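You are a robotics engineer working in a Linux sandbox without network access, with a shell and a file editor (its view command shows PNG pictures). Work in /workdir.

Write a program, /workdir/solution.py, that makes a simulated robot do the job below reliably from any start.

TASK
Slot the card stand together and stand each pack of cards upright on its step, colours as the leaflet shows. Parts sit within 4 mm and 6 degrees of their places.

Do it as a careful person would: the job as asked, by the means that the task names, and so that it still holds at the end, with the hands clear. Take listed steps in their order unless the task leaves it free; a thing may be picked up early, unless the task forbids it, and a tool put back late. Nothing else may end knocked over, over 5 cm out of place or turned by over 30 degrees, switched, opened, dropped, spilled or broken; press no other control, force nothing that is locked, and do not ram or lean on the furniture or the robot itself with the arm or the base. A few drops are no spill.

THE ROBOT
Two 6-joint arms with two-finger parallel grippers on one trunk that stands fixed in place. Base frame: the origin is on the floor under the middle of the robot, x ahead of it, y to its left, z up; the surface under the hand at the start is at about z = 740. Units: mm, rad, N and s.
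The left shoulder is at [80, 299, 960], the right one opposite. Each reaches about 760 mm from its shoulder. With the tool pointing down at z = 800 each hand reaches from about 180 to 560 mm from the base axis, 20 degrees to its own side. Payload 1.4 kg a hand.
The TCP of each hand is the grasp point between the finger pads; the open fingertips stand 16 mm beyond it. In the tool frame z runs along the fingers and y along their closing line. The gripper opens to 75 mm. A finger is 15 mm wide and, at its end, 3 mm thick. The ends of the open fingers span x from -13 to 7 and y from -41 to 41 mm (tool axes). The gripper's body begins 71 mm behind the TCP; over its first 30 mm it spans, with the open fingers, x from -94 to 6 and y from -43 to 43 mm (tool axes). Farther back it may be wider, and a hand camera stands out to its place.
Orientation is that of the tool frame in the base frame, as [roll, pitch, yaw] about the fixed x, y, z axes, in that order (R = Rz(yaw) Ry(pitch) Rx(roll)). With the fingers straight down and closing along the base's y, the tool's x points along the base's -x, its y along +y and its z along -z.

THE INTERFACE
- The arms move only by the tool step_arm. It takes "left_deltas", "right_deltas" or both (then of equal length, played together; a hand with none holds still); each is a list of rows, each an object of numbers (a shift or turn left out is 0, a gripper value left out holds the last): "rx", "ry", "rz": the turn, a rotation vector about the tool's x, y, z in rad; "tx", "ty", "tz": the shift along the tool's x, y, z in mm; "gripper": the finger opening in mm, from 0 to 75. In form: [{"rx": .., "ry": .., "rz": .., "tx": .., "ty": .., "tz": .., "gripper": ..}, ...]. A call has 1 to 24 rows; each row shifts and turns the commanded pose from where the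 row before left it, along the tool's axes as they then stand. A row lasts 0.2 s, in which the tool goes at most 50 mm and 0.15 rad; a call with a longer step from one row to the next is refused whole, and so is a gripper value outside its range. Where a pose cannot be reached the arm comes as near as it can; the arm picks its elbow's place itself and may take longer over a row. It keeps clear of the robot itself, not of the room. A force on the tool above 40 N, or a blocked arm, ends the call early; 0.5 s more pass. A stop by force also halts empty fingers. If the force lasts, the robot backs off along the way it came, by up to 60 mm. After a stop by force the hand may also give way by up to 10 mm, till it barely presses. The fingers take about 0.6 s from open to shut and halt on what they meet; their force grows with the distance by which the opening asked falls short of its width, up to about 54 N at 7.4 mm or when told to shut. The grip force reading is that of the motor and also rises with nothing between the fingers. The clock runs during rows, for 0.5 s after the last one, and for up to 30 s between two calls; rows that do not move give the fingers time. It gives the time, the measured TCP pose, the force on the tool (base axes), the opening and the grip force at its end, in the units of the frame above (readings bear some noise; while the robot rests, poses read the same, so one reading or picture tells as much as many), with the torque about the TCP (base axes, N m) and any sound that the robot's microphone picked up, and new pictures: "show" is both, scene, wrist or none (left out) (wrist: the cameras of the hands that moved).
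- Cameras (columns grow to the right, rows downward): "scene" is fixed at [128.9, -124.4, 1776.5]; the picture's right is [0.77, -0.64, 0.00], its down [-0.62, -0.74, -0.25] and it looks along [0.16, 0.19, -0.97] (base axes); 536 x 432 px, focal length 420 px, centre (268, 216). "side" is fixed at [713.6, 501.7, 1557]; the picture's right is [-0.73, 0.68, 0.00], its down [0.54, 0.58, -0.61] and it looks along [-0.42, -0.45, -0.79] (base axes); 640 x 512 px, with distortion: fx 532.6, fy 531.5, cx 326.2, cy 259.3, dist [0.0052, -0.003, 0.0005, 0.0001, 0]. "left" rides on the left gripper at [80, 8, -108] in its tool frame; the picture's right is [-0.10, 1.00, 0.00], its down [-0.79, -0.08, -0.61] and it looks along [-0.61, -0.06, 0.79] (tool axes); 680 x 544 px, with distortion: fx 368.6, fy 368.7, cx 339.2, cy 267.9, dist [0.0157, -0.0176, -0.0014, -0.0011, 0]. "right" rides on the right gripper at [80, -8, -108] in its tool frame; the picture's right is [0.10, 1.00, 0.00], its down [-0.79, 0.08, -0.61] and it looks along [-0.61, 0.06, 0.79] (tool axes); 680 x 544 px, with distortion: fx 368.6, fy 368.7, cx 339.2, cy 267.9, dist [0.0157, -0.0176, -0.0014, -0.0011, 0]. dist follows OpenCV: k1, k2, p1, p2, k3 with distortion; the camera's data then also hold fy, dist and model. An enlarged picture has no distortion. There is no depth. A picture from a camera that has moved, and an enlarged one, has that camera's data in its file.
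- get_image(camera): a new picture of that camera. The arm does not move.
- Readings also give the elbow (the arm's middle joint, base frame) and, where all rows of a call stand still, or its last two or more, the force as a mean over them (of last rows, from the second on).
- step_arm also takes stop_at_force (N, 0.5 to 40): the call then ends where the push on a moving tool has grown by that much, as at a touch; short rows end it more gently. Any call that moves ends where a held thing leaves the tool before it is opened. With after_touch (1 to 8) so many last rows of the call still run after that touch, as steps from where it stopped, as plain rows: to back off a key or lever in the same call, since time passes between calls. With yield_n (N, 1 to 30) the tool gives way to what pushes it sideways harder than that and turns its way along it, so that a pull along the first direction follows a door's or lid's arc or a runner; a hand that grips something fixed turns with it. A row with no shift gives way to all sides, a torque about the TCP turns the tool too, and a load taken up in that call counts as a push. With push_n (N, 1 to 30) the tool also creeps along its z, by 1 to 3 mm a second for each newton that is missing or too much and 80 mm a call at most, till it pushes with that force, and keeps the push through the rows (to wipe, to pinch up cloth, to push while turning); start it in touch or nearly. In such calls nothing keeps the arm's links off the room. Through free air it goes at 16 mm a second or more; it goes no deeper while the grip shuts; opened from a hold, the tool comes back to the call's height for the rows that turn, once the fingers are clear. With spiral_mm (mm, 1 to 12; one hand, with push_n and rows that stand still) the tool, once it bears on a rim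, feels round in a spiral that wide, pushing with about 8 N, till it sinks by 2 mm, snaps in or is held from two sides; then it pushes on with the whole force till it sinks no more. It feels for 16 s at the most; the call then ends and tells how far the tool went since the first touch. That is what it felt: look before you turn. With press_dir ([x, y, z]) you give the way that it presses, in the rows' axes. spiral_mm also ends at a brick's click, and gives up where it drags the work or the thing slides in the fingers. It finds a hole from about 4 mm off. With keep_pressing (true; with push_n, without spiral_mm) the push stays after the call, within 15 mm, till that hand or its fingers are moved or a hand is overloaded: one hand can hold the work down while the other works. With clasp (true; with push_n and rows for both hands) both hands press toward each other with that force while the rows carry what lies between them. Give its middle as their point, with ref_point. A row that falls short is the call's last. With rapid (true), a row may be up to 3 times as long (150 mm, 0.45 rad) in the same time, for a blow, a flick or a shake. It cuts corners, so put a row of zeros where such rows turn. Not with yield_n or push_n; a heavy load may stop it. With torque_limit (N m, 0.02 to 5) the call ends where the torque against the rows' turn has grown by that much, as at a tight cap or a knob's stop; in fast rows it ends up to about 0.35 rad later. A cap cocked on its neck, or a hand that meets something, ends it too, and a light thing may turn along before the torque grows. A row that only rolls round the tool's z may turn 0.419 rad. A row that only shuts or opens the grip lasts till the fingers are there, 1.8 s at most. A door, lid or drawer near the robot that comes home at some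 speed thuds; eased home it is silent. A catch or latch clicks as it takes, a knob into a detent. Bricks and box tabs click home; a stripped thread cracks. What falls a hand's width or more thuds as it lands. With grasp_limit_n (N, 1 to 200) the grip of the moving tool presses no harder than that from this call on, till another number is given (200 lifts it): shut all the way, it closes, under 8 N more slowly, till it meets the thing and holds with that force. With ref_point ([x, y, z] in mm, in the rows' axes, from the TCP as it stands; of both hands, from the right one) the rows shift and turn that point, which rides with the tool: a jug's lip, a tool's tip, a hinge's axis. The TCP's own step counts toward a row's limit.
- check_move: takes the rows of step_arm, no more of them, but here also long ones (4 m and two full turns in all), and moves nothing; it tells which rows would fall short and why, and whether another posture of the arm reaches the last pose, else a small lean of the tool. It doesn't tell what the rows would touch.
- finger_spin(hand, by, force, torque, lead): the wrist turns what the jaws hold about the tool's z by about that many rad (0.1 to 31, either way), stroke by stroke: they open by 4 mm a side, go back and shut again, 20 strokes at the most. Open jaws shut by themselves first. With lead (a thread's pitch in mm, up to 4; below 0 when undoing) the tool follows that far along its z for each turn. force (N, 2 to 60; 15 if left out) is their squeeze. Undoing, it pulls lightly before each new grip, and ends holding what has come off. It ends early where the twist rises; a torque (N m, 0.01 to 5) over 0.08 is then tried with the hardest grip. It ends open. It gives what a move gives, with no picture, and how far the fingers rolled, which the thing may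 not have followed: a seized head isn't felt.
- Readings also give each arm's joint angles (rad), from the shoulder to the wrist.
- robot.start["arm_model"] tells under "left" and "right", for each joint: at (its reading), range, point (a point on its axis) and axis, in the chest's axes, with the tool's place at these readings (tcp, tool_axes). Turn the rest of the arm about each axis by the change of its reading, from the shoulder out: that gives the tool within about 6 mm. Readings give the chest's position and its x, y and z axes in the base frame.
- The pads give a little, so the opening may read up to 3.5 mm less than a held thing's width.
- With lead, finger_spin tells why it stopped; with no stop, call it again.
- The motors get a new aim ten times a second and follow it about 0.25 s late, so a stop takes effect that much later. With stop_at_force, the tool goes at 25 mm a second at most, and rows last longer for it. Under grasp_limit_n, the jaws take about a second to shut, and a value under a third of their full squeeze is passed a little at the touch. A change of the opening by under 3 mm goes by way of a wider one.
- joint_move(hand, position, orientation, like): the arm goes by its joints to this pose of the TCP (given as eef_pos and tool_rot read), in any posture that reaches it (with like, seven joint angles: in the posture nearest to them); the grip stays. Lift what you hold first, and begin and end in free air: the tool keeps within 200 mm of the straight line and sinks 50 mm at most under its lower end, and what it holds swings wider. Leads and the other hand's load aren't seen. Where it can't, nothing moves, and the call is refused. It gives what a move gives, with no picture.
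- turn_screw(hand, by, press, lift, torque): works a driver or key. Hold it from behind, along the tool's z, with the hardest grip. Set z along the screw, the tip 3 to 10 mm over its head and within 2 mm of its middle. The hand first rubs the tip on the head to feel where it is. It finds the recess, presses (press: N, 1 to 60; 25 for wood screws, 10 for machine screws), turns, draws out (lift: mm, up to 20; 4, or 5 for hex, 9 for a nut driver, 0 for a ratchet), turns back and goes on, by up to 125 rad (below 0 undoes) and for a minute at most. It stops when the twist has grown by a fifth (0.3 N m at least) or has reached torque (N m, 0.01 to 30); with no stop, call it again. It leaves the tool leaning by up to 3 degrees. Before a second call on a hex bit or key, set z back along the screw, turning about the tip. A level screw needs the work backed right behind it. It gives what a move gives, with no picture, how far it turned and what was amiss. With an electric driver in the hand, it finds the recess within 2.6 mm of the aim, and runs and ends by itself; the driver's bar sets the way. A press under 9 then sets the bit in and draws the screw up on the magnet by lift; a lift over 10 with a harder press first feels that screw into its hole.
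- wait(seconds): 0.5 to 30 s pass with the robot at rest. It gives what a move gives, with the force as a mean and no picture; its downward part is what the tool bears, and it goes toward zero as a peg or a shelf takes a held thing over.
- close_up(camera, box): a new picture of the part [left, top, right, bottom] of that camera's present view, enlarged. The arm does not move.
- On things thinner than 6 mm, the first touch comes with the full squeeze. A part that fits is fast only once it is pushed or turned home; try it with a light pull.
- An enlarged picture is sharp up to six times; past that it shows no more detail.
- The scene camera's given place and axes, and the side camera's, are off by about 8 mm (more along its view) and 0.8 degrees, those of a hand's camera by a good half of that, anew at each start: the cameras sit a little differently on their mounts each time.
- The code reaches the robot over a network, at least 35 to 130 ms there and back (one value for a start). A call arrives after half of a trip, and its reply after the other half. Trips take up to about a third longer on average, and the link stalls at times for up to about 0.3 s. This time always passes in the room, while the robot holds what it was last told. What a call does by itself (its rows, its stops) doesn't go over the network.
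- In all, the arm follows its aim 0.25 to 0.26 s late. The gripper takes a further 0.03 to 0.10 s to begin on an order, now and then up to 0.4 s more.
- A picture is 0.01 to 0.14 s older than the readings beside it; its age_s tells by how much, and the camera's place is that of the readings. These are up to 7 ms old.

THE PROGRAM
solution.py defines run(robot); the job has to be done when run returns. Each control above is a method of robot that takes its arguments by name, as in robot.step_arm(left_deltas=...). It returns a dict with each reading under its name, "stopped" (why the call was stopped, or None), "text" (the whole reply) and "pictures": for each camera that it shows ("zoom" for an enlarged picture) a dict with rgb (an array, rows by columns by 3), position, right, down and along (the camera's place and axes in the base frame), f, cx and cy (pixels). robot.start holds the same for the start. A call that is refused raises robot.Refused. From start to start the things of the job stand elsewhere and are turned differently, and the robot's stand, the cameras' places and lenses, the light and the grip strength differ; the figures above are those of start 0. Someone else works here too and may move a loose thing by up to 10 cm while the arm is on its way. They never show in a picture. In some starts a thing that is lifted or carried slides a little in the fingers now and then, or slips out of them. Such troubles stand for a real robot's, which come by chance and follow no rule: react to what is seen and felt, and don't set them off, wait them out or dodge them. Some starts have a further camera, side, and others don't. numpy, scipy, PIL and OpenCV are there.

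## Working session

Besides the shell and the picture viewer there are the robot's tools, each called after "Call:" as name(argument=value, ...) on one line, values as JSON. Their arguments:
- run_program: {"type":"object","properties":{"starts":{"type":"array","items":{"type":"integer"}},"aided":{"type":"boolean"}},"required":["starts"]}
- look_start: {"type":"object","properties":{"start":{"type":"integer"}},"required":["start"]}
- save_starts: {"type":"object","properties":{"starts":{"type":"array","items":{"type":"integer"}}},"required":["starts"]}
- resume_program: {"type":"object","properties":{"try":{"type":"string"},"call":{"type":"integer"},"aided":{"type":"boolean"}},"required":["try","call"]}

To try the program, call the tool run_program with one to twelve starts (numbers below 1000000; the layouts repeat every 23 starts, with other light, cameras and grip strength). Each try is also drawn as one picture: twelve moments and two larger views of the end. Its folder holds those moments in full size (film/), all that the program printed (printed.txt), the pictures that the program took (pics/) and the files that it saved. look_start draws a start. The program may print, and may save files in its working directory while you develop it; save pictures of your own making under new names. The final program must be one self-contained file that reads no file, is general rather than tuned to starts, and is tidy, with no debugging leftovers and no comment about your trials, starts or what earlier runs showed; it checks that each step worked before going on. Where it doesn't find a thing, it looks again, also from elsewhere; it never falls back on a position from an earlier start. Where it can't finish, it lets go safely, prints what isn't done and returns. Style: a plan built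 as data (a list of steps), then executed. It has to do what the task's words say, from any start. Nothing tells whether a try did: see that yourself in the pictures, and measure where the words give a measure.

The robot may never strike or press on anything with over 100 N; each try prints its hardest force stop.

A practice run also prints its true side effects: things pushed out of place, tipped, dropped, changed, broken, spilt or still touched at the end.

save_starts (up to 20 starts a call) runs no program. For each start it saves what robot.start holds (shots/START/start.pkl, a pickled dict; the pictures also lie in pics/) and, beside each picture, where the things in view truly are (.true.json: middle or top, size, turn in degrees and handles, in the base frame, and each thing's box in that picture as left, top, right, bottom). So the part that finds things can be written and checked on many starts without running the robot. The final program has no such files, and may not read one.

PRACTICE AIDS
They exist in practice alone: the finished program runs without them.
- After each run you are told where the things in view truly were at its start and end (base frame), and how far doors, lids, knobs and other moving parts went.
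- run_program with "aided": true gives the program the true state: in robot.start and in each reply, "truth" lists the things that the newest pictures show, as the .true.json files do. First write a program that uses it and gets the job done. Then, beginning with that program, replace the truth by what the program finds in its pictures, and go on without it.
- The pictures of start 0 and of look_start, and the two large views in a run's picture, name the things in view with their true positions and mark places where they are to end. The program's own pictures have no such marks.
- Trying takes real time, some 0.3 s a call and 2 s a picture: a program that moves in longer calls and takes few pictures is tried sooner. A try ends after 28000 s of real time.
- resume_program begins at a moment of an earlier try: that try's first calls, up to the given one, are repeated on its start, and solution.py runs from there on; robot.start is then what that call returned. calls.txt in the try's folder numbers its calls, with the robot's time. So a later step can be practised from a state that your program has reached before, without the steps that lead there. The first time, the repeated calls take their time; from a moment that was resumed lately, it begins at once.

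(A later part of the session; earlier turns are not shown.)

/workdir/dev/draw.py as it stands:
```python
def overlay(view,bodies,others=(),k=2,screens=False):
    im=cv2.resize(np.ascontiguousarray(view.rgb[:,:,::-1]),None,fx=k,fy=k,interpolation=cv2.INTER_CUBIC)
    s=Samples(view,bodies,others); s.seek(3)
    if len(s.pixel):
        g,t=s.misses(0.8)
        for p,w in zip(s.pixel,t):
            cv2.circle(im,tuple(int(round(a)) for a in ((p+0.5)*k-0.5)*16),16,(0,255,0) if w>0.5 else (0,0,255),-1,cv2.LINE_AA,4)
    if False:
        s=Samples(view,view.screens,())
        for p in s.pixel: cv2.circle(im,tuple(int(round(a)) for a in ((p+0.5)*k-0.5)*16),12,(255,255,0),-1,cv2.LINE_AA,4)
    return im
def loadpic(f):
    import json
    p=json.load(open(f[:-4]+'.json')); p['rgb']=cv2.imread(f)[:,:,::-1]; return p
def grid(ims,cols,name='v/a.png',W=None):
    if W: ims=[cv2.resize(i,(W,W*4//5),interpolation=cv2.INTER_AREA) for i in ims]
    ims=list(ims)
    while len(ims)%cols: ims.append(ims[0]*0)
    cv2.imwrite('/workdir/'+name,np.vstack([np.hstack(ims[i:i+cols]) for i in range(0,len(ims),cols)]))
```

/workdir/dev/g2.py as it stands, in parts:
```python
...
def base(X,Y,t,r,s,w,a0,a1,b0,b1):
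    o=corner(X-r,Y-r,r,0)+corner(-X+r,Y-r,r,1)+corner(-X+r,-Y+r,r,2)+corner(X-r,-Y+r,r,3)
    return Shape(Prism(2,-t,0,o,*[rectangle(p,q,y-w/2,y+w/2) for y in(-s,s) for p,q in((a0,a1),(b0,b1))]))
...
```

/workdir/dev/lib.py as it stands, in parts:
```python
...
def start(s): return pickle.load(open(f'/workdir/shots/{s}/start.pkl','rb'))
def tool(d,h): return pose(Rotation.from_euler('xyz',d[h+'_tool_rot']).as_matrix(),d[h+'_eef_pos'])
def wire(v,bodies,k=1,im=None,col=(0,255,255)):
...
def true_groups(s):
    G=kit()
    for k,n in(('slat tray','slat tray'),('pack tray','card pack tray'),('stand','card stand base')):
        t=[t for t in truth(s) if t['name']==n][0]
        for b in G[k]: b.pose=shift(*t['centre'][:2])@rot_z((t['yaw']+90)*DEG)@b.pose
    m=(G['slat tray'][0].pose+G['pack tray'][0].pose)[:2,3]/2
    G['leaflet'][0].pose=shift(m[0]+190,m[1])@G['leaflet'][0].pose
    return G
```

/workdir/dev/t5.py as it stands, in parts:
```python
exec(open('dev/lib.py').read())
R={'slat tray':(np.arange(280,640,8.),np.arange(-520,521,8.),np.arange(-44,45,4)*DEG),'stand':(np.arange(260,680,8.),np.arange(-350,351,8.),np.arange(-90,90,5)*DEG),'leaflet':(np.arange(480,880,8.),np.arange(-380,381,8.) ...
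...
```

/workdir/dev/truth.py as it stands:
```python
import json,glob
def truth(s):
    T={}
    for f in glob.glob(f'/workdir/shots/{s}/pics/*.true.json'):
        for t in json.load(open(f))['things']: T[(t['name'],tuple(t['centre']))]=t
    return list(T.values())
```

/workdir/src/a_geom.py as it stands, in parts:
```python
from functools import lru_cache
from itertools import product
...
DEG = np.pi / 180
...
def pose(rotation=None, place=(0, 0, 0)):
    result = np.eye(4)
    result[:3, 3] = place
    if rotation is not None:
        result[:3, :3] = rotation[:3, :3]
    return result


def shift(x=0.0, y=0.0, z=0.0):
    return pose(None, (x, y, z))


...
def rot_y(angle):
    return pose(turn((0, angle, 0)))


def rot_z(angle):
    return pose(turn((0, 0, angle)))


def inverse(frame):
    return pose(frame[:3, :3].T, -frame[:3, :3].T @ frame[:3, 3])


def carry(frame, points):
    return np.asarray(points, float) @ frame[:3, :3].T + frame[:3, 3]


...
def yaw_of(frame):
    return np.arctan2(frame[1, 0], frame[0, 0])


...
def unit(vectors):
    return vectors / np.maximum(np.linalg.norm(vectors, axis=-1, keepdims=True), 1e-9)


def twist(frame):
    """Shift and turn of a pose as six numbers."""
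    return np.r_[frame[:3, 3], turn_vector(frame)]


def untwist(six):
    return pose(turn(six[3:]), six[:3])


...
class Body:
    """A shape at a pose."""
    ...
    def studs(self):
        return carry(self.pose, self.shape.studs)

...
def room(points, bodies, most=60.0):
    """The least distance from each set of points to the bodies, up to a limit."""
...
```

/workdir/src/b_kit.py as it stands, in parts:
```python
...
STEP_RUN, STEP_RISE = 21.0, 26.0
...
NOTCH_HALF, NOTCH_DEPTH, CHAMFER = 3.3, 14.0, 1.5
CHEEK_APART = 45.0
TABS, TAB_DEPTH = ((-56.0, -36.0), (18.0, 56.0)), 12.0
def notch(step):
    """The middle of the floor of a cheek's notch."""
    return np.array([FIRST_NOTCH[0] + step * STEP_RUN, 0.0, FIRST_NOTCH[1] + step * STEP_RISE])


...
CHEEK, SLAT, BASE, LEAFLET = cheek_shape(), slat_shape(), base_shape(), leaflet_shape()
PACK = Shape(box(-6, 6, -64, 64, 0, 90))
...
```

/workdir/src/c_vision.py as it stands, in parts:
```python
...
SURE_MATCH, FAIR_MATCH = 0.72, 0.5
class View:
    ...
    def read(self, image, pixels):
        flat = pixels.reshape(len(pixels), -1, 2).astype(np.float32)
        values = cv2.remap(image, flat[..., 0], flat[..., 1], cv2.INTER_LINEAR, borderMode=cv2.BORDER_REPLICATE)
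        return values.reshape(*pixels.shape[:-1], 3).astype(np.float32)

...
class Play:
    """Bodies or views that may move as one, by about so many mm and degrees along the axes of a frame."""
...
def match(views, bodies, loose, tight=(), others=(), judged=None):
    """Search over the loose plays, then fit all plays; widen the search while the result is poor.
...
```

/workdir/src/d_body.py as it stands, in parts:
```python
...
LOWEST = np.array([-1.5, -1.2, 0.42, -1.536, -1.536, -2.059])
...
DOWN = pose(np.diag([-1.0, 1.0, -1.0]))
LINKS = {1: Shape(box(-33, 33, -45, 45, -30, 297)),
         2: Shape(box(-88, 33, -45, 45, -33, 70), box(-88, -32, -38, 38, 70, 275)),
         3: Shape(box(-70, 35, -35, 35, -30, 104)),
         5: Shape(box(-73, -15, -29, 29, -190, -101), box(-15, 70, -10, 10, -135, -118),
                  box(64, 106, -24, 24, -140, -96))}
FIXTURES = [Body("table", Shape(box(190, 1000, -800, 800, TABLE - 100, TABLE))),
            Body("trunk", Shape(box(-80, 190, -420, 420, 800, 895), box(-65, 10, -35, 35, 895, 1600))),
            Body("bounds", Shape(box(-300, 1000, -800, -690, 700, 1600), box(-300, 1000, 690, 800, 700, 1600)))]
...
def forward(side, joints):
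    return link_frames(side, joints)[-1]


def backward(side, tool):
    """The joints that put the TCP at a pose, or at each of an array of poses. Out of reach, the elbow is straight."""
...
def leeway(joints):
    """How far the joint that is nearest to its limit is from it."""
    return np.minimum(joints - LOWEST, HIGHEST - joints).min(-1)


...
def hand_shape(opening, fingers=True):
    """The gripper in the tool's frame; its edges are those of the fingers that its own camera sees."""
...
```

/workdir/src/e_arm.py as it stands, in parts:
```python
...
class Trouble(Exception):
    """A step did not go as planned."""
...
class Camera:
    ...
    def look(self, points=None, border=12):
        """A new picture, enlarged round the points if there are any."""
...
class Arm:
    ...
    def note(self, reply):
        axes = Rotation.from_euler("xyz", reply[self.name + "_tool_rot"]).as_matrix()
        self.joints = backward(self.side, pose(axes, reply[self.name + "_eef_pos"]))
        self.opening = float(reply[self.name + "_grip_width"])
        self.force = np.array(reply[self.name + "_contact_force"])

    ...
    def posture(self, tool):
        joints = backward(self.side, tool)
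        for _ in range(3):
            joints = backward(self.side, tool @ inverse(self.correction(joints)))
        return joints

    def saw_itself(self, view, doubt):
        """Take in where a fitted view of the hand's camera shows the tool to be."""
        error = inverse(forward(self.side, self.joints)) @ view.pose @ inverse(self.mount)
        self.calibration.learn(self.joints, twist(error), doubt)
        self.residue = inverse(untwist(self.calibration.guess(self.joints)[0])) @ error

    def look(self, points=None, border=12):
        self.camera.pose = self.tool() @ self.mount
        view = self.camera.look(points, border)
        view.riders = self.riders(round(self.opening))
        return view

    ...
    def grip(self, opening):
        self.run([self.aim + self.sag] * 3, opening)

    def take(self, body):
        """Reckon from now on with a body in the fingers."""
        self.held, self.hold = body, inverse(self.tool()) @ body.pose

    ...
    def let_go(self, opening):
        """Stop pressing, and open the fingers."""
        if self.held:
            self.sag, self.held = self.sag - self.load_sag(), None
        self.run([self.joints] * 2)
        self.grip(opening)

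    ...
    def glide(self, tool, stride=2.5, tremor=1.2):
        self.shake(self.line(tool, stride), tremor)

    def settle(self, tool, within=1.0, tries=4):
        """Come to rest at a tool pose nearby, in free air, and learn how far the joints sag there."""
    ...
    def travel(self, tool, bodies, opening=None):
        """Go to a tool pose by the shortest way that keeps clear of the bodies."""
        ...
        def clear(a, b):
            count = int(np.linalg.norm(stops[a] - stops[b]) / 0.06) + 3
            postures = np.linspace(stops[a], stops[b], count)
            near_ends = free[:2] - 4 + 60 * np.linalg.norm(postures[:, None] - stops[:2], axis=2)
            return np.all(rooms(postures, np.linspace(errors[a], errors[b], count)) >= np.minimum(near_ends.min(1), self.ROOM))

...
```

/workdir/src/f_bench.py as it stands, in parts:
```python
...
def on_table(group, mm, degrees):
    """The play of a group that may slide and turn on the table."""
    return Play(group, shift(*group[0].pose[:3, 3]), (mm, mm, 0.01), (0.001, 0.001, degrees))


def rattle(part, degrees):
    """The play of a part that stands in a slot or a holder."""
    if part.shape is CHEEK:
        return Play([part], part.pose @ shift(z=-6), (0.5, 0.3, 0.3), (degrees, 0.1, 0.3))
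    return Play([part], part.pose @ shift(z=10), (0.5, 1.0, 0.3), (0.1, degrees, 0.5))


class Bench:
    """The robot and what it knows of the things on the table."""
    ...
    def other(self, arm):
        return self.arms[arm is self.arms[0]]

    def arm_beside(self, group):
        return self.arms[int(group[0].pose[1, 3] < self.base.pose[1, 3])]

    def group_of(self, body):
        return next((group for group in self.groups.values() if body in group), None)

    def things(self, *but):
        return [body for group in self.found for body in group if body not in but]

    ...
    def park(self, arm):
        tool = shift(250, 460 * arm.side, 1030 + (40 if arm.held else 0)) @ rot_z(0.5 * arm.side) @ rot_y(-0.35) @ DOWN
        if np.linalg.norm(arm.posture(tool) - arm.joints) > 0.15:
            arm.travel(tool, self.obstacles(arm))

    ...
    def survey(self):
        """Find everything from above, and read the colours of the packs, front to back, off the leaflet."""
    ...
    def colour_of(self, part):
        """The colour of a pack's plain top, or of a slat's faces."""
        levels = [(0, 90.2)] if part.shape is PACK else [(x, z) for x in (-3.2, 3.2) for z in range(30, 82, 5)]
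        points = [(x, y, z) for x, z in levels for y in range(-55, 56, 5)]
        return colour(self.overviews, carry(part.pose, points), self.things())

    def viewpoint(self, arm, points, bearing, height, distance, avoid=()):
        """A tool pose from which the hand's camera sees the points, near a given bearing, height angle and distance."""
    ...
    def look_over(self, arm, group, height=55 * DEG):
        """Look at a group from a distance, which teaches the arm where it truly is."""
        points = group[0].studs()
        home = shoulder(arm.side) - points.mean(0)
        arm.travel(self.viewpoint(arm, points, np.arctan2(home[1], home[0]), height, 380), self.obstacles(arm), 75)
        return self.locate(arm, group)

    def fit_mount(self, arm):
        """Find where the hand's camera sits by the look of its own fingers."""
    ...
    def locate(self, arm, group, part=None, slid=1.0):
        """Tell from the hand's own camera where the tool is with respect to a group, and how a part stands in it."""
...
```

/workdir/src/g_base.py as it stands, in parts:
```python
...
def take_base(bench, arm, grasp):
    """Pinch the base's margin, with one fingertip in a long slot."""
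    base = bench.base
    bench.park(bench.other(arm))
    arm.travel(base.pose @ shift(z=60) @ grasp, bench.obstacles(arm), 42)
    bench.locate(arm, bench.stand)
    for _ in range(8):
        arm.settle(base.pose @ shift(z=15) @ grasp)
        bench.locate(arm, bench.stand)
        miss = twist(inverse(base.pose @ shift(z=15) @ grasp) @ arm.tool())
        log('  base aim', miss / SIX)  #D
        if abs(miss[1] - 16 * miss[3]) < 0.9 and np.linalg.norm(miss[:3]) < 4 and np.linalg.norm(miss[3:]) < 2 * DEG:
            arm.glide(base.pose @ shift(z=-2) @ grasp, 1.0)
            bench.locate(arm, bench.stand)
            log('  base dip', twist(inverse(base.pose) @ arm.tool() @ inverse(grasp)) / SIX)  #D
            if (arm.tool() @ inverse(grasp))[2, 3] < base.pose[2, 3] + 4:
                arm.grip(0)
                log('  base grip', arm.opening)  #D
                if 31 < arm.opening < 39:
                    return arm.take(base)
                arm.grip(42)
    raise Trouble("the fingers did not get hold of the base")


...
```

View /workdir/v/a.png

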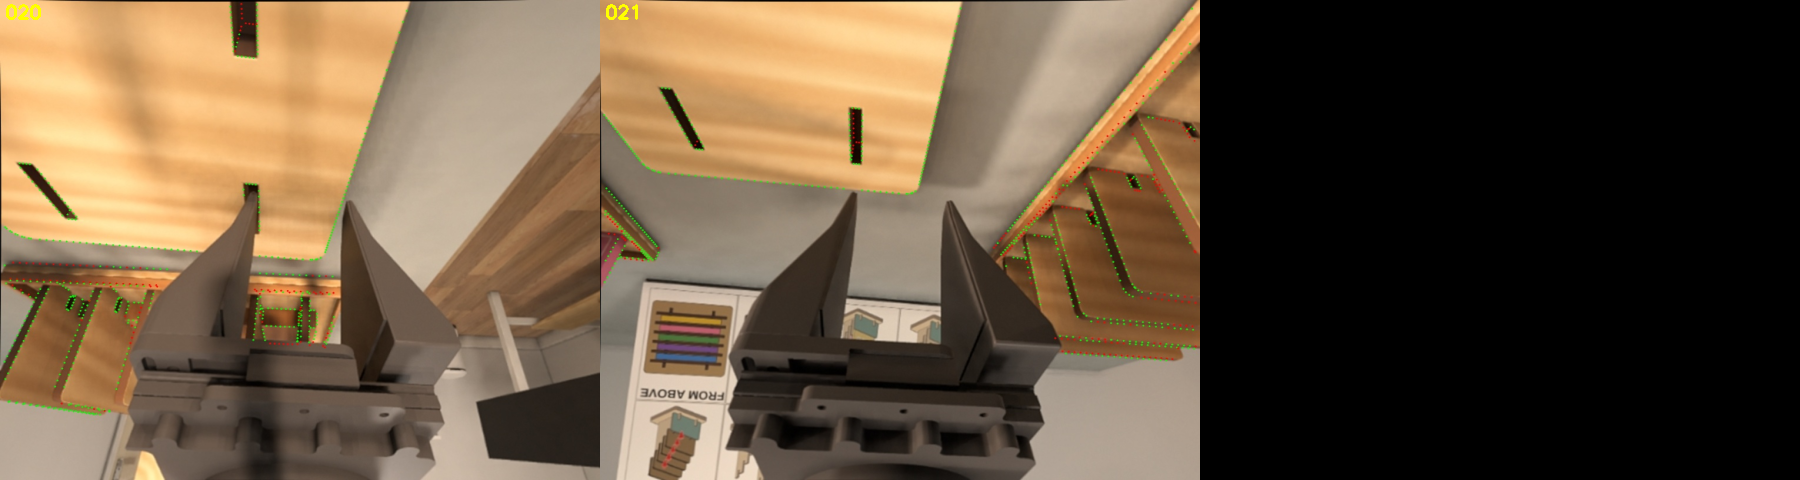

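```bash
cd /workdir; cat > src/h_parts.py <<'EOF'


# ---------------------------------------------------------------- fetching a part and putting it in

# How each kind of part is handled. Spots are where the TCP may lie on it, and yaws turn the fingers across it.
# The way in lists offsets from its seat, each with the sideways miss that is allowed there; it begins to
# enter its slots at the height "mouth", and "bias" keeps it against what guides it there.
Handling = namedtuple("Handling", "spots yaws opening lift feet way_in mouth bias")
HANDLING = {
    CHEEK: Handling([(16, 0, 80), (26, 0, 102), (42, 0, 125)], (0, np.pi), 44, 50, [(-46, 0, -12), (46, 0, -12)],
                    [((0, 0, 45), 99), ((0, 0, 16), 0.8)], TAB_DEPTH, 0.0),
    SLAT: Handling([(0, y, 74) for y in (0, -20, 20, -35, 35)], (-np.pi / 2, np.pi / 2), 32, 105,
                   [(0, -45, 0), (0, 45, 0)], [((-8, 0, 74), 99), ((-7, 0, 64), 3.5), ((-4, 0, 34), 1.3)], 15.0, 1.0),
    PACK: Handling([(0, y, 81) for y in (0, -15, 15, -30, 30)], (-np.pi / 2, np.pi / 2), 36, 110,
                   [(0, -60, 0), (0, 60, 0)], [((-6, 0, 80), 99), ((-4, 0, 70), 2.5), ((-2, 0, 37), 2.0)], 30.0, 2.5),
}
MOST_LEAN = 8


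def cheek_seat(bench, side):
    return bench.base.pose @ shift(0, CHEEK_APART * side, 0)


def notch_seat(bench, step):
    """The frame between a pair of notches, as the two cheeks truly stand."""
    right, left = sorted((carry(inverse(bench.base.pose) @ body.pose, notch(step))
                          for body in bench.stand if body.shape is CHEEK), key=lambda point: point[1])
    return bench.base.pose @ shift(*(left + right) / 2) @ rot_z(-(left - right)[0] / (2 * CHEEK_APART))


def slat_seat(bench, step):
    return notch_seat(bench, step) @ shift(z=-NOTCH_DEPTH)


def pack_seat(bench, step):
    return notch_seat(bench, step) @ shift(STEP_RUN / 2, 0, STEP_RISE + NOTCH_DEPTH)


def within_reach(arm, frame, grasp, most=25):
    """The tool pose for a grasp on a part, which leans toward the robot as little as the arm's length allows."""
    for lean in np.arange(0, most + 0.1, 0.5):
        tool = frame @ rot_y(-lean * DEG) @ grasp
        if arm.posture(tool)[2] > LOWEST[2] + 0.03:
            break
    return tool


def choose_grasp(bench, arm, part, seat):
    """The handiest grasp with which the arm can both draw the part from its tray and put it into its seat."""
    handling = HANDLING[part.shape]
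    options = list(product(enumerate(handling.spots), handling.yaws, range(-10, 66, 5)))
    grasps = np.array([shift(*spot) @ rot_z(yaw) @ DOWN @ rot_y(-tilt * DEG) for (_, spot), yaw, tilt in options])
    costs = np.array([0.5 * index + abs(tilt - 15) / 12 for (index, _), _, tilt in options])
    way_in = np.array([seat] + [seat @ shift(*offset) for offset, _ in handling.way_in])
    play = leeway(backward(arm.side, way_in[:, None] @ grasps)).min(0)
    obstacles, best = FIXTURES + bench.things(part), (np.inf, None)
    for index in np.argsort(costs + 99 * (play < -0.2))[:np.sum(play >= -0.2)]:
        grasp, cost = grasps[index], costs[index]
        if cost > best[0]:
            break
        slack = min(leeway(arm.posture(frame @ grasp)) for frame in way_in[:2])
        if slack < 0.05:
            continue
        way_out = [within_reach(arm, part.pose, grasp, MOST_LEAN)]
        way_out += [within_reach(arm, part.pose @ shift(z=z), grasp) for z in (45, handling.lift)]
        free = min(arm.room([*way_out, *(way_in @ grasp)], obstacles, handling.opening).min(), 12)
        body = np.concatenate([hand_shape(0, False).studs, LINKS[5].studs])
        if min(leeway(arm.posture(tool)) for tool in way_out) > 0 and free > 1.5 and room(carry(part.pose @ grasp, body), [part]) > 14:
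            cost += 12 * max(0.3 - slack, 0) + (12 - free) / 8
            best = min(best, (cost, grasp, index, slack, free), key=lambda entry: entry[0])
    if best[1] is None:
        raise Trouble(f"the {arm.name} hand has no grasp for the {part.name}")
    log('  grasp', options[best[2]], 'slack', best[3], 'free', best[4])  #D
    return best[1]


def fetch(bench, arm, part, grasp):
    """Draw a part up out of its tray."""
    handling, tray = HANDLING[part.shape], bench.group_of(part)

    def above(height):
        upright = shift(*part.pose[:3, 3]) @ rot_z(yaw_of(part.pose))
        return within_reach(arm, upright @ shift(z=height), grasp)

    def astride(height):
        tool = above(height)
        return shift(*(part.pose @ grasp - tool)[:2, 3] / 2) @ tool

    arm.travel(astride(55), bench.obstacles(arm), handling.opening)
    for _ in range(4):
        bench.locate(arm, tray, part)
        miss = twist(inverse(astride(40)) @ arm.tool())
        log('  fetch aim', miss / SIX)  #D
        if np.linalg.norm(miss[:3]) < 6:
            break
        arm.glide(astride(40), 2.0)
    else:
        raise Trouble(f"the hand does not get over the {part.name}")
    arm.settle(astride(0), within=3.0, tries=3)
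    arm.grip(0)
    log('  gripped', arm.opening, 'q', arm.joints)  #D
    thickness = min(part.shape.high - part.shape.low)
    if not thickness - 3.5 < arm.opening < thickness + 2:
        arm.let_go(handling.opening)
        arm.glide(astride(50))
        raise Trouble(f"the fingers missed the {part.name}")
    part.pose = above(0) @ inverse(grasp)
    way_out = [above(height) for height in (14, 32, handling.lift)]
    tray.remove(part)
    arm.take(part)
    for tool, stride in zip(way_out, (2.0, 2.5, 5.0)):
        arm.glide(tool, stride)
        log('  lift', (arm.tool() - tool)[:3, 3], arm.force)  #D


def watch(bench, arm, part, seat, mm=1.5, degrees=0.7):
    """Tell from the other hand's camera how a part stands to its seat. Gives its feet's offsets from their places."""
    helper = bench.other(arm)
    bodies = [body for body in bench.stand if body is not part]
    marks = bench.base.studs() if part.shape is CHEEK else carry(seat() @ shift(z=-25), part.shape.studs)
    low = part.shape.studs[part.shape.studs[:, 2] < 95]
    view = helper.look(np.r_[carry(part.pose, low), marks], 8 + 2 * mm)
    held = Play([part], arm.tool() if arm.held else part.pose, mm, degrees)
    tight = [rattle(body, 0.5) for body in bodies[1:]] + [Play([view], seat(), 0.3, 0.1)]
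    if match([view], bodies + [part], [on_table(bodies, 1.5, 0.7), held], tight, arm.bodies(), [bodies, [part]]) < FAIR_MATCH:
        raise Trouble(f"the {part.name} or the stand is not seen where it should be")
    helper.saw_itself(view, tight[-1].doubt)
    if arm.held:
        log('   hold moved', twist(inverse(arm.tool() @ arm.hold) @ part.pose) / SIX, 'doubt', held.doubt / SIX, 'base', bench.base.pose[:2, 3], round(yaw_of(bench.base.pose) / DEG, 2))  #D
        arm.take(part)
    feet = np.array(HANDLING[part.shape].feet)
    log('  watch', twist(inverse(seat()) @ part.pose) / SIX, 'F', arm.force)  #D
    return carry(inverse(seat()) @ part.pose, feet) - feet


def post_helper(bench, arm, part, seat, grasp):
    """Put the other hand where its camera sees the part go in, from the front."""
    helper = bench.other(arm)
    frames = [seat, seat @ shift(*HANDLING[part.shape].way_in[0][0])]
    points = np.concatenate([carry(frame, part.shape.studs[part.shape.studs[:, 2] < 95]) for frame in frames])
    avoid = [body for frame in frames for body in arm.bodies(frame @ grasp) + [Body("part", part.shape, frame)]]
    bearing = yaw_of(seat) + np.pi - helper.side * 38 * DEG
    helper.travel(bench.viewpoint(helper, points, bearing, 32 * DEG, 340, avoid), bench.obstacles(helper), 75)
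    bench.locate(helper, bench.stand)


def insert(bench, arm, part, seat):
    """Steer a held part into its seat by eye, and press it home."""
    handling = HANDLING[part.shape]

    def at(*offset):
        return seat() @ shift(*offset) @ inverse(arm.hold)

    def steer(offset, allowed):
        for _ in range(5):
            arm.settle(at(*offset), within=max(1.6 * allowed, 2.0), tries=3)
            miss = watch(bench, arm, part, seat) - offset
            if np.abs(miss[:, :2]).max() < allowed and np.abs(miss[:, 2]).max() < 3:
                return

    arm.travel(at(*handling.way_in[0][0]), bench.obstacles(arm))
    watch(bench, arm, part, seat, 6.0, 2.0)
    for offset, allowed in handling.way_in[1:-1]:
        steer(offset, allowed)
    for _ in range(10):
        steer(*handling.way_in[-1])
        for depth in (handling.mouth - 10, -6, -14, -22):
            arm.glide(at(handling.bias * (depth > 0), 0, depth), 1.0)
            heights = watch(bench, arm, part, seat, 2.0, 1.0)[:, 2]
            if heights.max() < 1.0:
                return
            if heights.max() > handling.mouth - 3:
                break
    raise Trouble(f"the {part.name} does not go in")


def install(bench, part, find_seat, index):
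    """Fetch a part, put it into its seat, let go and see that it stays there."""
    seat = partial(find_seat, bench, index)
    arm = bench.arm_beside(bench.group_of(part))
    grasp = choose_grasp(bench, arm, part, seat())
    fetch(bench, arm, part, grasp)
    post_helper(bench, arm, part, seat(), grasp)
    insert(bench, arm, part, seat)
    arm.let_go(HANDLING[part.shape].opening - 6)
    bench.stand.append(part)
    arm.glide(shift(z=50) @ arm.tool(), 3.0)
    watch(bench, arm, part, seat)
    miss = twist(inverse(seat()) @ part.pose)
    if np.linalg.norm(miss[:3]) > 3.5 or np.linalg.norm(miss[3:]) > 5 * DEG:
        raise Trouble(f"the {part.name} does not sit in its place")
EOF
cat > src/i_plan.py <<'EOF'


# ---------------------------------------------------------------- the plan

Step = namedtuple("Step", "words action arguments")


def get_bearings(bench):
    """Find the things, and teach each arm where its camera and its tool truly are."""
    bench.survey()
    for name in ("slat tray", "pack tray"):
        arm = bench.arm_beside(bench.groups[name])
        bench.fit_mount(arm)
        bench.overviews.append(bench.look_over(arm, bench.groups[name]))
        bench.look_over(arm, bench.stand)
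        bench.park(arm)


def make_plan(bench):
    """The leaflet's steps in their order: the base, the cheeks, the name slat, the plain slats, the packs."""
    trays = [bench.groups["pack tray"], bench.groups["slat tray"]]
    packs, slats = (tray[2:] for tray in trays)
    teal = min(slats, key=lambda slat: bench.colour_of(slat)[0])
    tints = np.array([bench.colour_of(pack) for pack in packs])
    likeness = unit(bench.stripes - bench.stripes.mean(0)) @ unit(tints - tints.mean(0)).T
    plan = [Step("set out the base", set_out_base, ())]
    for tray in trays:
        arm = bench.arm_beside(tray)
        plan.append(Step(f"slot in the {arm.name} cheek", install, (tray[1], cheek_seat, arm.side)))
    for step, slat in enumerate([teal] + [slat for slat in slats if slat is not teal]):
        plan.append(Step(f"slot in slat {step + 1} from the front", install, (slat, slat_seat, step)))
    for step, index in zip(*linear_sum_assignment(-likeness)):
        plan.append(Step(f"stand its pack on step {step + 1}", install, (packs[index], pack_seat, step)))
    return plan


def run(robot):
    bench = Bench(robot)
    get_bearings(bench)
    for step in make_plan(bench):
        log('STEP', step.words)  #D
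        step.action(bench, *step.arguments)
    for arm in bench.arms:
        bench.park(arm)
EOF
sed -i 's/from functools import lru_cache/from collections import namedtuple\nfrom functools import lru_cache, partial/' src/a_geom.py
cat > dev/fake.py <<'EOF'
# kinematic dry run of planning on all layouts, no vision
exec(open('dev/lib.py').read())
SIX=np.array([1,1,1,DEG,DEG,DEG]); OUT=[]
def log(*a): OUT.append(' '.join(map(str,a)))
class Fake:
    def __init__(s,n):
        s.start=start(n); s.st=dict(s.start); s.T={h:forward(sd,backward(sd,tool(s.start,h))) for h,sd in(('left',1),('right',-1))}; s.rows=0
    def step_arm(s,**kw):
        for h in s.T:
            for r in kw.get(h+'_deltas',[]):
                s.T[h]=s.T[h]@untwist(np.array([r[k] for k in("tx", "ty", "tz", "rx", "ry", "rz")])); s.rows+=1
                if 'gripper' in r: s.st[h+'_grip_width']=r['gripper'] or s.thick
            s.st[h+'_eef_pos']=s.T[h][:3,3]; s.st[h+'_tool_rot']=Rotation.from_matrix(s.T[h][:3,:3]).as_euler('xyz')
        return dict(s.st,stopped=None,text='')
Bench.locate=lambda *a,**k:None
def watch(bench,arm,part,seat,*a,**k):
    if arm.held and (inverse(seat())@part.pose)[2,3]<0: arm.glide(seat()@inverse(arm.hold))
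    feet=np.array(HANDLING[part.shape].feet); return carry(inverse(seat())@part.pose,feet)-feet
import traceback
for n in map(int,sys.argv[1:]) if sys.argv[1:] else range(23):
    R=Fake(n); B=Bench(R); B.groups=true_groups(n); B.stand=B.groups['stand']; B.base=B.stand[0]; OUT.clear(); t0=time.time()
    for a in B.arms: B.park(a)
    B.found=list(B.groups.values())
    B.stripes=np.eye(5)[[2,4,0,1,3]]; B.colour_of=lambda p:np.eye(5)[B.groups['pack tray'].index(p)-2] if p.shape is PACK else [B.groups['slat tray'].index(p)]
    try:
        for st in make_plan(B):
            log('STEP',st.words); R.thick=36 if not st.arguments else min(st.arguments[0].shape.high-st.arguments[0].shape.low)
            st.action(B,*st.arguments)
        for a in B.arms: B.park(a)
    except Trouble as e: print('  FAIL',st.words,e,traceback.format_exc().splitlines()[-6:-3])
    g=[eval(l.split('grasp ')[1].split(' slack')[0]) for l in OUT if l.startswith('  grasp')]
    print(n,'%ds'%(time.time()-t0),'rows',R.rows,'basemoves',sum('base grip' in l for l in OUT),' '.join('%d/%d'%(a[0][0],a[2]) for a in g),'free',' '.join('%d'%float(l.split()[-1]) for l in OUT if l.startswith('  grasp')),'maxchecks',max(int(l.split('checks ')[1].split()[0]) for l in OUT if 'checks' in l),flush=True)
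    open('v/fake.txt','w').write('\n'.join(OUT))
EOF
OMP_NUM_THREADS=1 python3 dev/fake.py
```

```text
  FAIL set out the base no hand can take hold of the base ['  File "/workdir/src/g_base.py", line 81, in set_out_base', '    arm, grasp, way = plan_base_move(bench, hub, goal)', '                      ~~~~~~~~~~~~~~^^^^^^^^^^^^^^^^^^']
0 0s rows 181 basemoves 1  free  maxchecks 8
  FAIL slot in the right cheek the hand does not get over the cheek ['  File "/workdir/src/h_parts.py", line 182, in install', '    fetch(bench, arm, part, grasp)', '    ~~~~~^^^^^^^^^^^^^^^^^^^^^^^^^']
1 1s rows 455 basemoves 2 0/15 free 12 maxchecks 52
  FAIL slot in the right cheek no free way for the right arm ['  File "/workdir/src/h_parts.py", line 89, in fetch', '    arm.travel(astride(55), bench.obstacles(arm), handling.opening)', '    ~~~~~~~~~~^^^^^^^^^^^^^^^^^^^^^^^^^^^^^^^^^^^^^^^^^^^^^^^^^^^^^']
2 2s rows 394 basemoves 2 0/15 free 12 maxchecks 46
  FAIL slot in the right cheek no free way for the right arm ['  File "/workdir/src/h_parts.py", line 89, in fetch', '    arm.travel(astride(55), bench.obstacles(arm), handling.opening)', '    ~~~~~~~~~~^^^^^^^^^^^^^^^^^^^^^^^^^^^^^^^^^^^^^^^^^^^^^^^^^^^^^']
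3 0s rows 198 basemoves 1 0/15 free 12 maxchecks 0
  FAIL slot in the left cheek no free way for the left arm ['  File "/workdir/src/h_parts.py", line 89, in fetch', '    arm.travel(astride(55), bench.obstacles(arm), handling.opening)', '    ~~~~~~~~~~^^^^^^^^^^^^^^^^^^^^^^^^^^^^^^^^^^^^^^^^^^^^^^^^^^^^^']
4 2s rows 389 basemoves 1 0/15 0/15 free 12 12 maxchecks 57
  FAIL slot in the left cheek the hand does not get over the cheek ['  File "/workdir/src/h_parts.py", line 182, in install', '    fetch(bench, arm, part, grasp)', '    ~~~~~^^^^^^^^^^^^^^^^^^^^^^^^^']
5 1s rows 429 basemoves 1 0/15 0/15 free 12 12 maxchecks 50
  FAIL slot in the left cheek the hand does not get over the cheek ['  File "/workdir/src/h_parts.py", line 182, in install', '    fetch(bench, arm, part, grasp)', '    ~~~~~^^^^^^^^^^^^^^^^^^^^^^^^^']
6 2s rows 433 basemoves 1 0/15 0/15 free 12 12 maxchecks 91
  FAIL slot in the right cheek the hand does not get over the cheek ['  File "/workdir/src/h_parts.py", line 182, in install', '    fetch(bench, arm, part, grasp)', '    ~~~~~^^^^^^^^^^^^^^^^^^^^^^^^^']
7 1s rows 245 basemoves 1 0/15 free 12 maxchecks 113
  FAIL slot in the right cheek no free way for the right arm ['  File "/workdir/src/h_parts.py", line 89, in fetch', '    arm.travel(astride(55), bench.obstacles(arm), handling.opening)', '    ~~~~~~~~~~^^^^^^^^^^^^^^^^^^^^^^^^^^^^^^^^^^^^^^^^^^^^^^^^^^^^^']
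8 0s rows 206 basemoves 1 0/15 free 12 maxchecks 0
  FAIL slot in slat 1 from the front no free way for the left arm ['  File "/workdir/src/h_parts.py", line 89, in fetch', '    arm.travel(astride(55), bench.obstacles(arm), handling.opening)', '    ~~~~~~~~~~^^^^^^^^^^^^^^^^^^^^^^^^^^^^^^^^^^^^^^^^^^^^^^^^^^^^^']
9 3s rows 618 basemoves 1 0/15 0/15 0/15 free 12 12 12 maxchecks 84
  FAIL slot in the right cheek no free way for the right arm ['  File "/workdir/src/h_parts.py", line 89, in fetch', '    arm.travel(astride(55), bench.obstacles(arm), handling.opening)', '    ~~~~~~~~~~^^^^^^^^^^^^^^^^^^^^^^^^^^^^^^^^^^^^^^^^^^^^^^^^^^^^^']
10 1s rows 411 basemoves 2 0/15 free 12 maxchecks 5
  FAIL slot in the left cheek the hand does not get over the cheek ['  File "/workdir/src/h_parts.py", line 182, in install', '    fetch(bench, arm, part, grasp)', '    ~~~~~^^^^^^^^^^^^^^^^^^^^^^^^^']
11 2s rows 421 basemoves 1 0/15 0/15 free 12 12 maxchecks 77
  FAIL slot in the left cheek the hand does not get over the cheek ['  File "/workdir/src/h_parts.py", line 182, in install', '    fetch(bench, arm, part, grasp)', '    ~~~~~^^^^^^^^^^^^^^^^^^^^^^^^^']
12 1s rows 424 basemoves 1 0/15 0/15 free 12 12 maxchecks 76
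  FAIL slot in the right cheek no free way for the right arm ['  File "/workdir/src/h_parts.py", line 89, in fetch', '    arm.travel(astride(55), bench.obstacles(arm), handling.opening)', '    ~~~~~~~~~~^^^^^^^^^^^^^^^^^^^^^^^^^^^^^^^^^^^^^^^^^^^^^^^^^^^^^']
13 1s rows 184 basemoves 1 0/15 free 12 maxchecks 1
  FAIL slot in the left cheek the hand does not get over the cheek ['  File "/workdir/src/h_parts.py", line 182, in install', '    fetch(bench, arm, part, grasp)', '    ~~~~~^^^^^^^^^^^^^^^^^^^^^^^^^']
14 1s rows 416 basemoves 1 0/15 0/15 free 12 12 maxchecks 50
  FAIL slot in the right cheek no free way for the right arm ['  File "/workdir/src/h_parts.py", line 89, in fetch', '    arm.travel(astride(55), bench.obstacles(arm), handling.opening)', '    ~~~~~~~~~~^^^^^^^^^^^^^^^^^^^^^^^^^^^^^^^^^^^^^^^^^^^^^^^^^^^^^']
15 1s rows 208 basemoves 1 0/15 free 12 maxchecks 0
  FAIL slot in the right cheek no free way for the right arm ['  File "/workdir/src/h_parts.py", line 89, in fetch', '    arm.travel(astride(55), bench.obstacles(arm), handling.opening)', '    ~~~~~~~~~~^^^^^^^^^^^^^^^^^^^^^^^^^^^^^^^^^^^^^^^^^^^^^^^^^^^^^']
16 1s rows 397 basemoves 2 0/15 free 12 maxchecks 20
  FAIL slot in the right cheek no free way for the right arm ['  File "/workdir/src/h_parts.py", line 89, in fetch', '    arm.travel(astride(55), bench.obstacles(arm), handling.opening)', '    ~~~~~~~~~~^^^^^^^^^^^^^^^^^^^^^^^^^^^^^^^^^^^^^^^^^^^^^^^^^^^^^']
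17 1s rows 200 basemoves 1 0/15 free 12 maxchecks 0
  FAIL slot in the right cheek the hand does not get over the cheek ['  File "/workdir/src/h_parts.py", line 182, in install', '    fetch(bench, arm, part, grasp)', '    ~~~~~^^^^^^^^^^^^^^^^^^^^^^^^^']
18 1s rows 435 basemoves 2 0/15 free 12 maxchecks 34
  FAIL slot in the left cheek the hand does not get over the cheek ['  File "/workdir/src/h_parts.py", line 182, in install', '    fetch(bench, arm, part, grasp)', '    ~~~~~^^^^^^^^^^^^^^^^^^^^^^^^^']
19 2s rows 424 basemoves 1 0/15 0/15 free 12 12 maxchecks 48
  FAIL slot in the right cheek the hand does not get over the cheek ['  File "/workdir/src/h_parts.py", line 182, in install', '    fetch(bench, arm, part, grasp)', '    ~~~~~^^^^^^^^^^^^^^^^^^^^^^^^^']
20 1s rows 610 basemoves 3 0/15 free 12 maxchecks 72
  FAIL set out the base no hand can take hold of the base ['  File "/workdir/src/g_base.py", line 81, in set_out_base', '    arm, grasp, way = plan_base_move(bench, hub, goal)', '                      ~~~~~~~~~~~~~~^^^^^^^^^^^^^^^^^^']
21 0s rows 14 basemoves 0  free  maxchecks 0
  FAIL slot in the right cheek no free way for the right arm ['  File "/workdir/src/h_parts.py", line 89, in fetch', '    arm.travel(astride(55), bench.obstacles(arm), handling.opening)', '    ~~~~~~~~~~^^^^^^^^^^^^^^^^^^^^^^^^^^^^^^^^^^^^^^^^^^^^^^^^^^^^^']
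22 1s rows 205 basemoves 1 0/15 free 12 maxchecks 0
```

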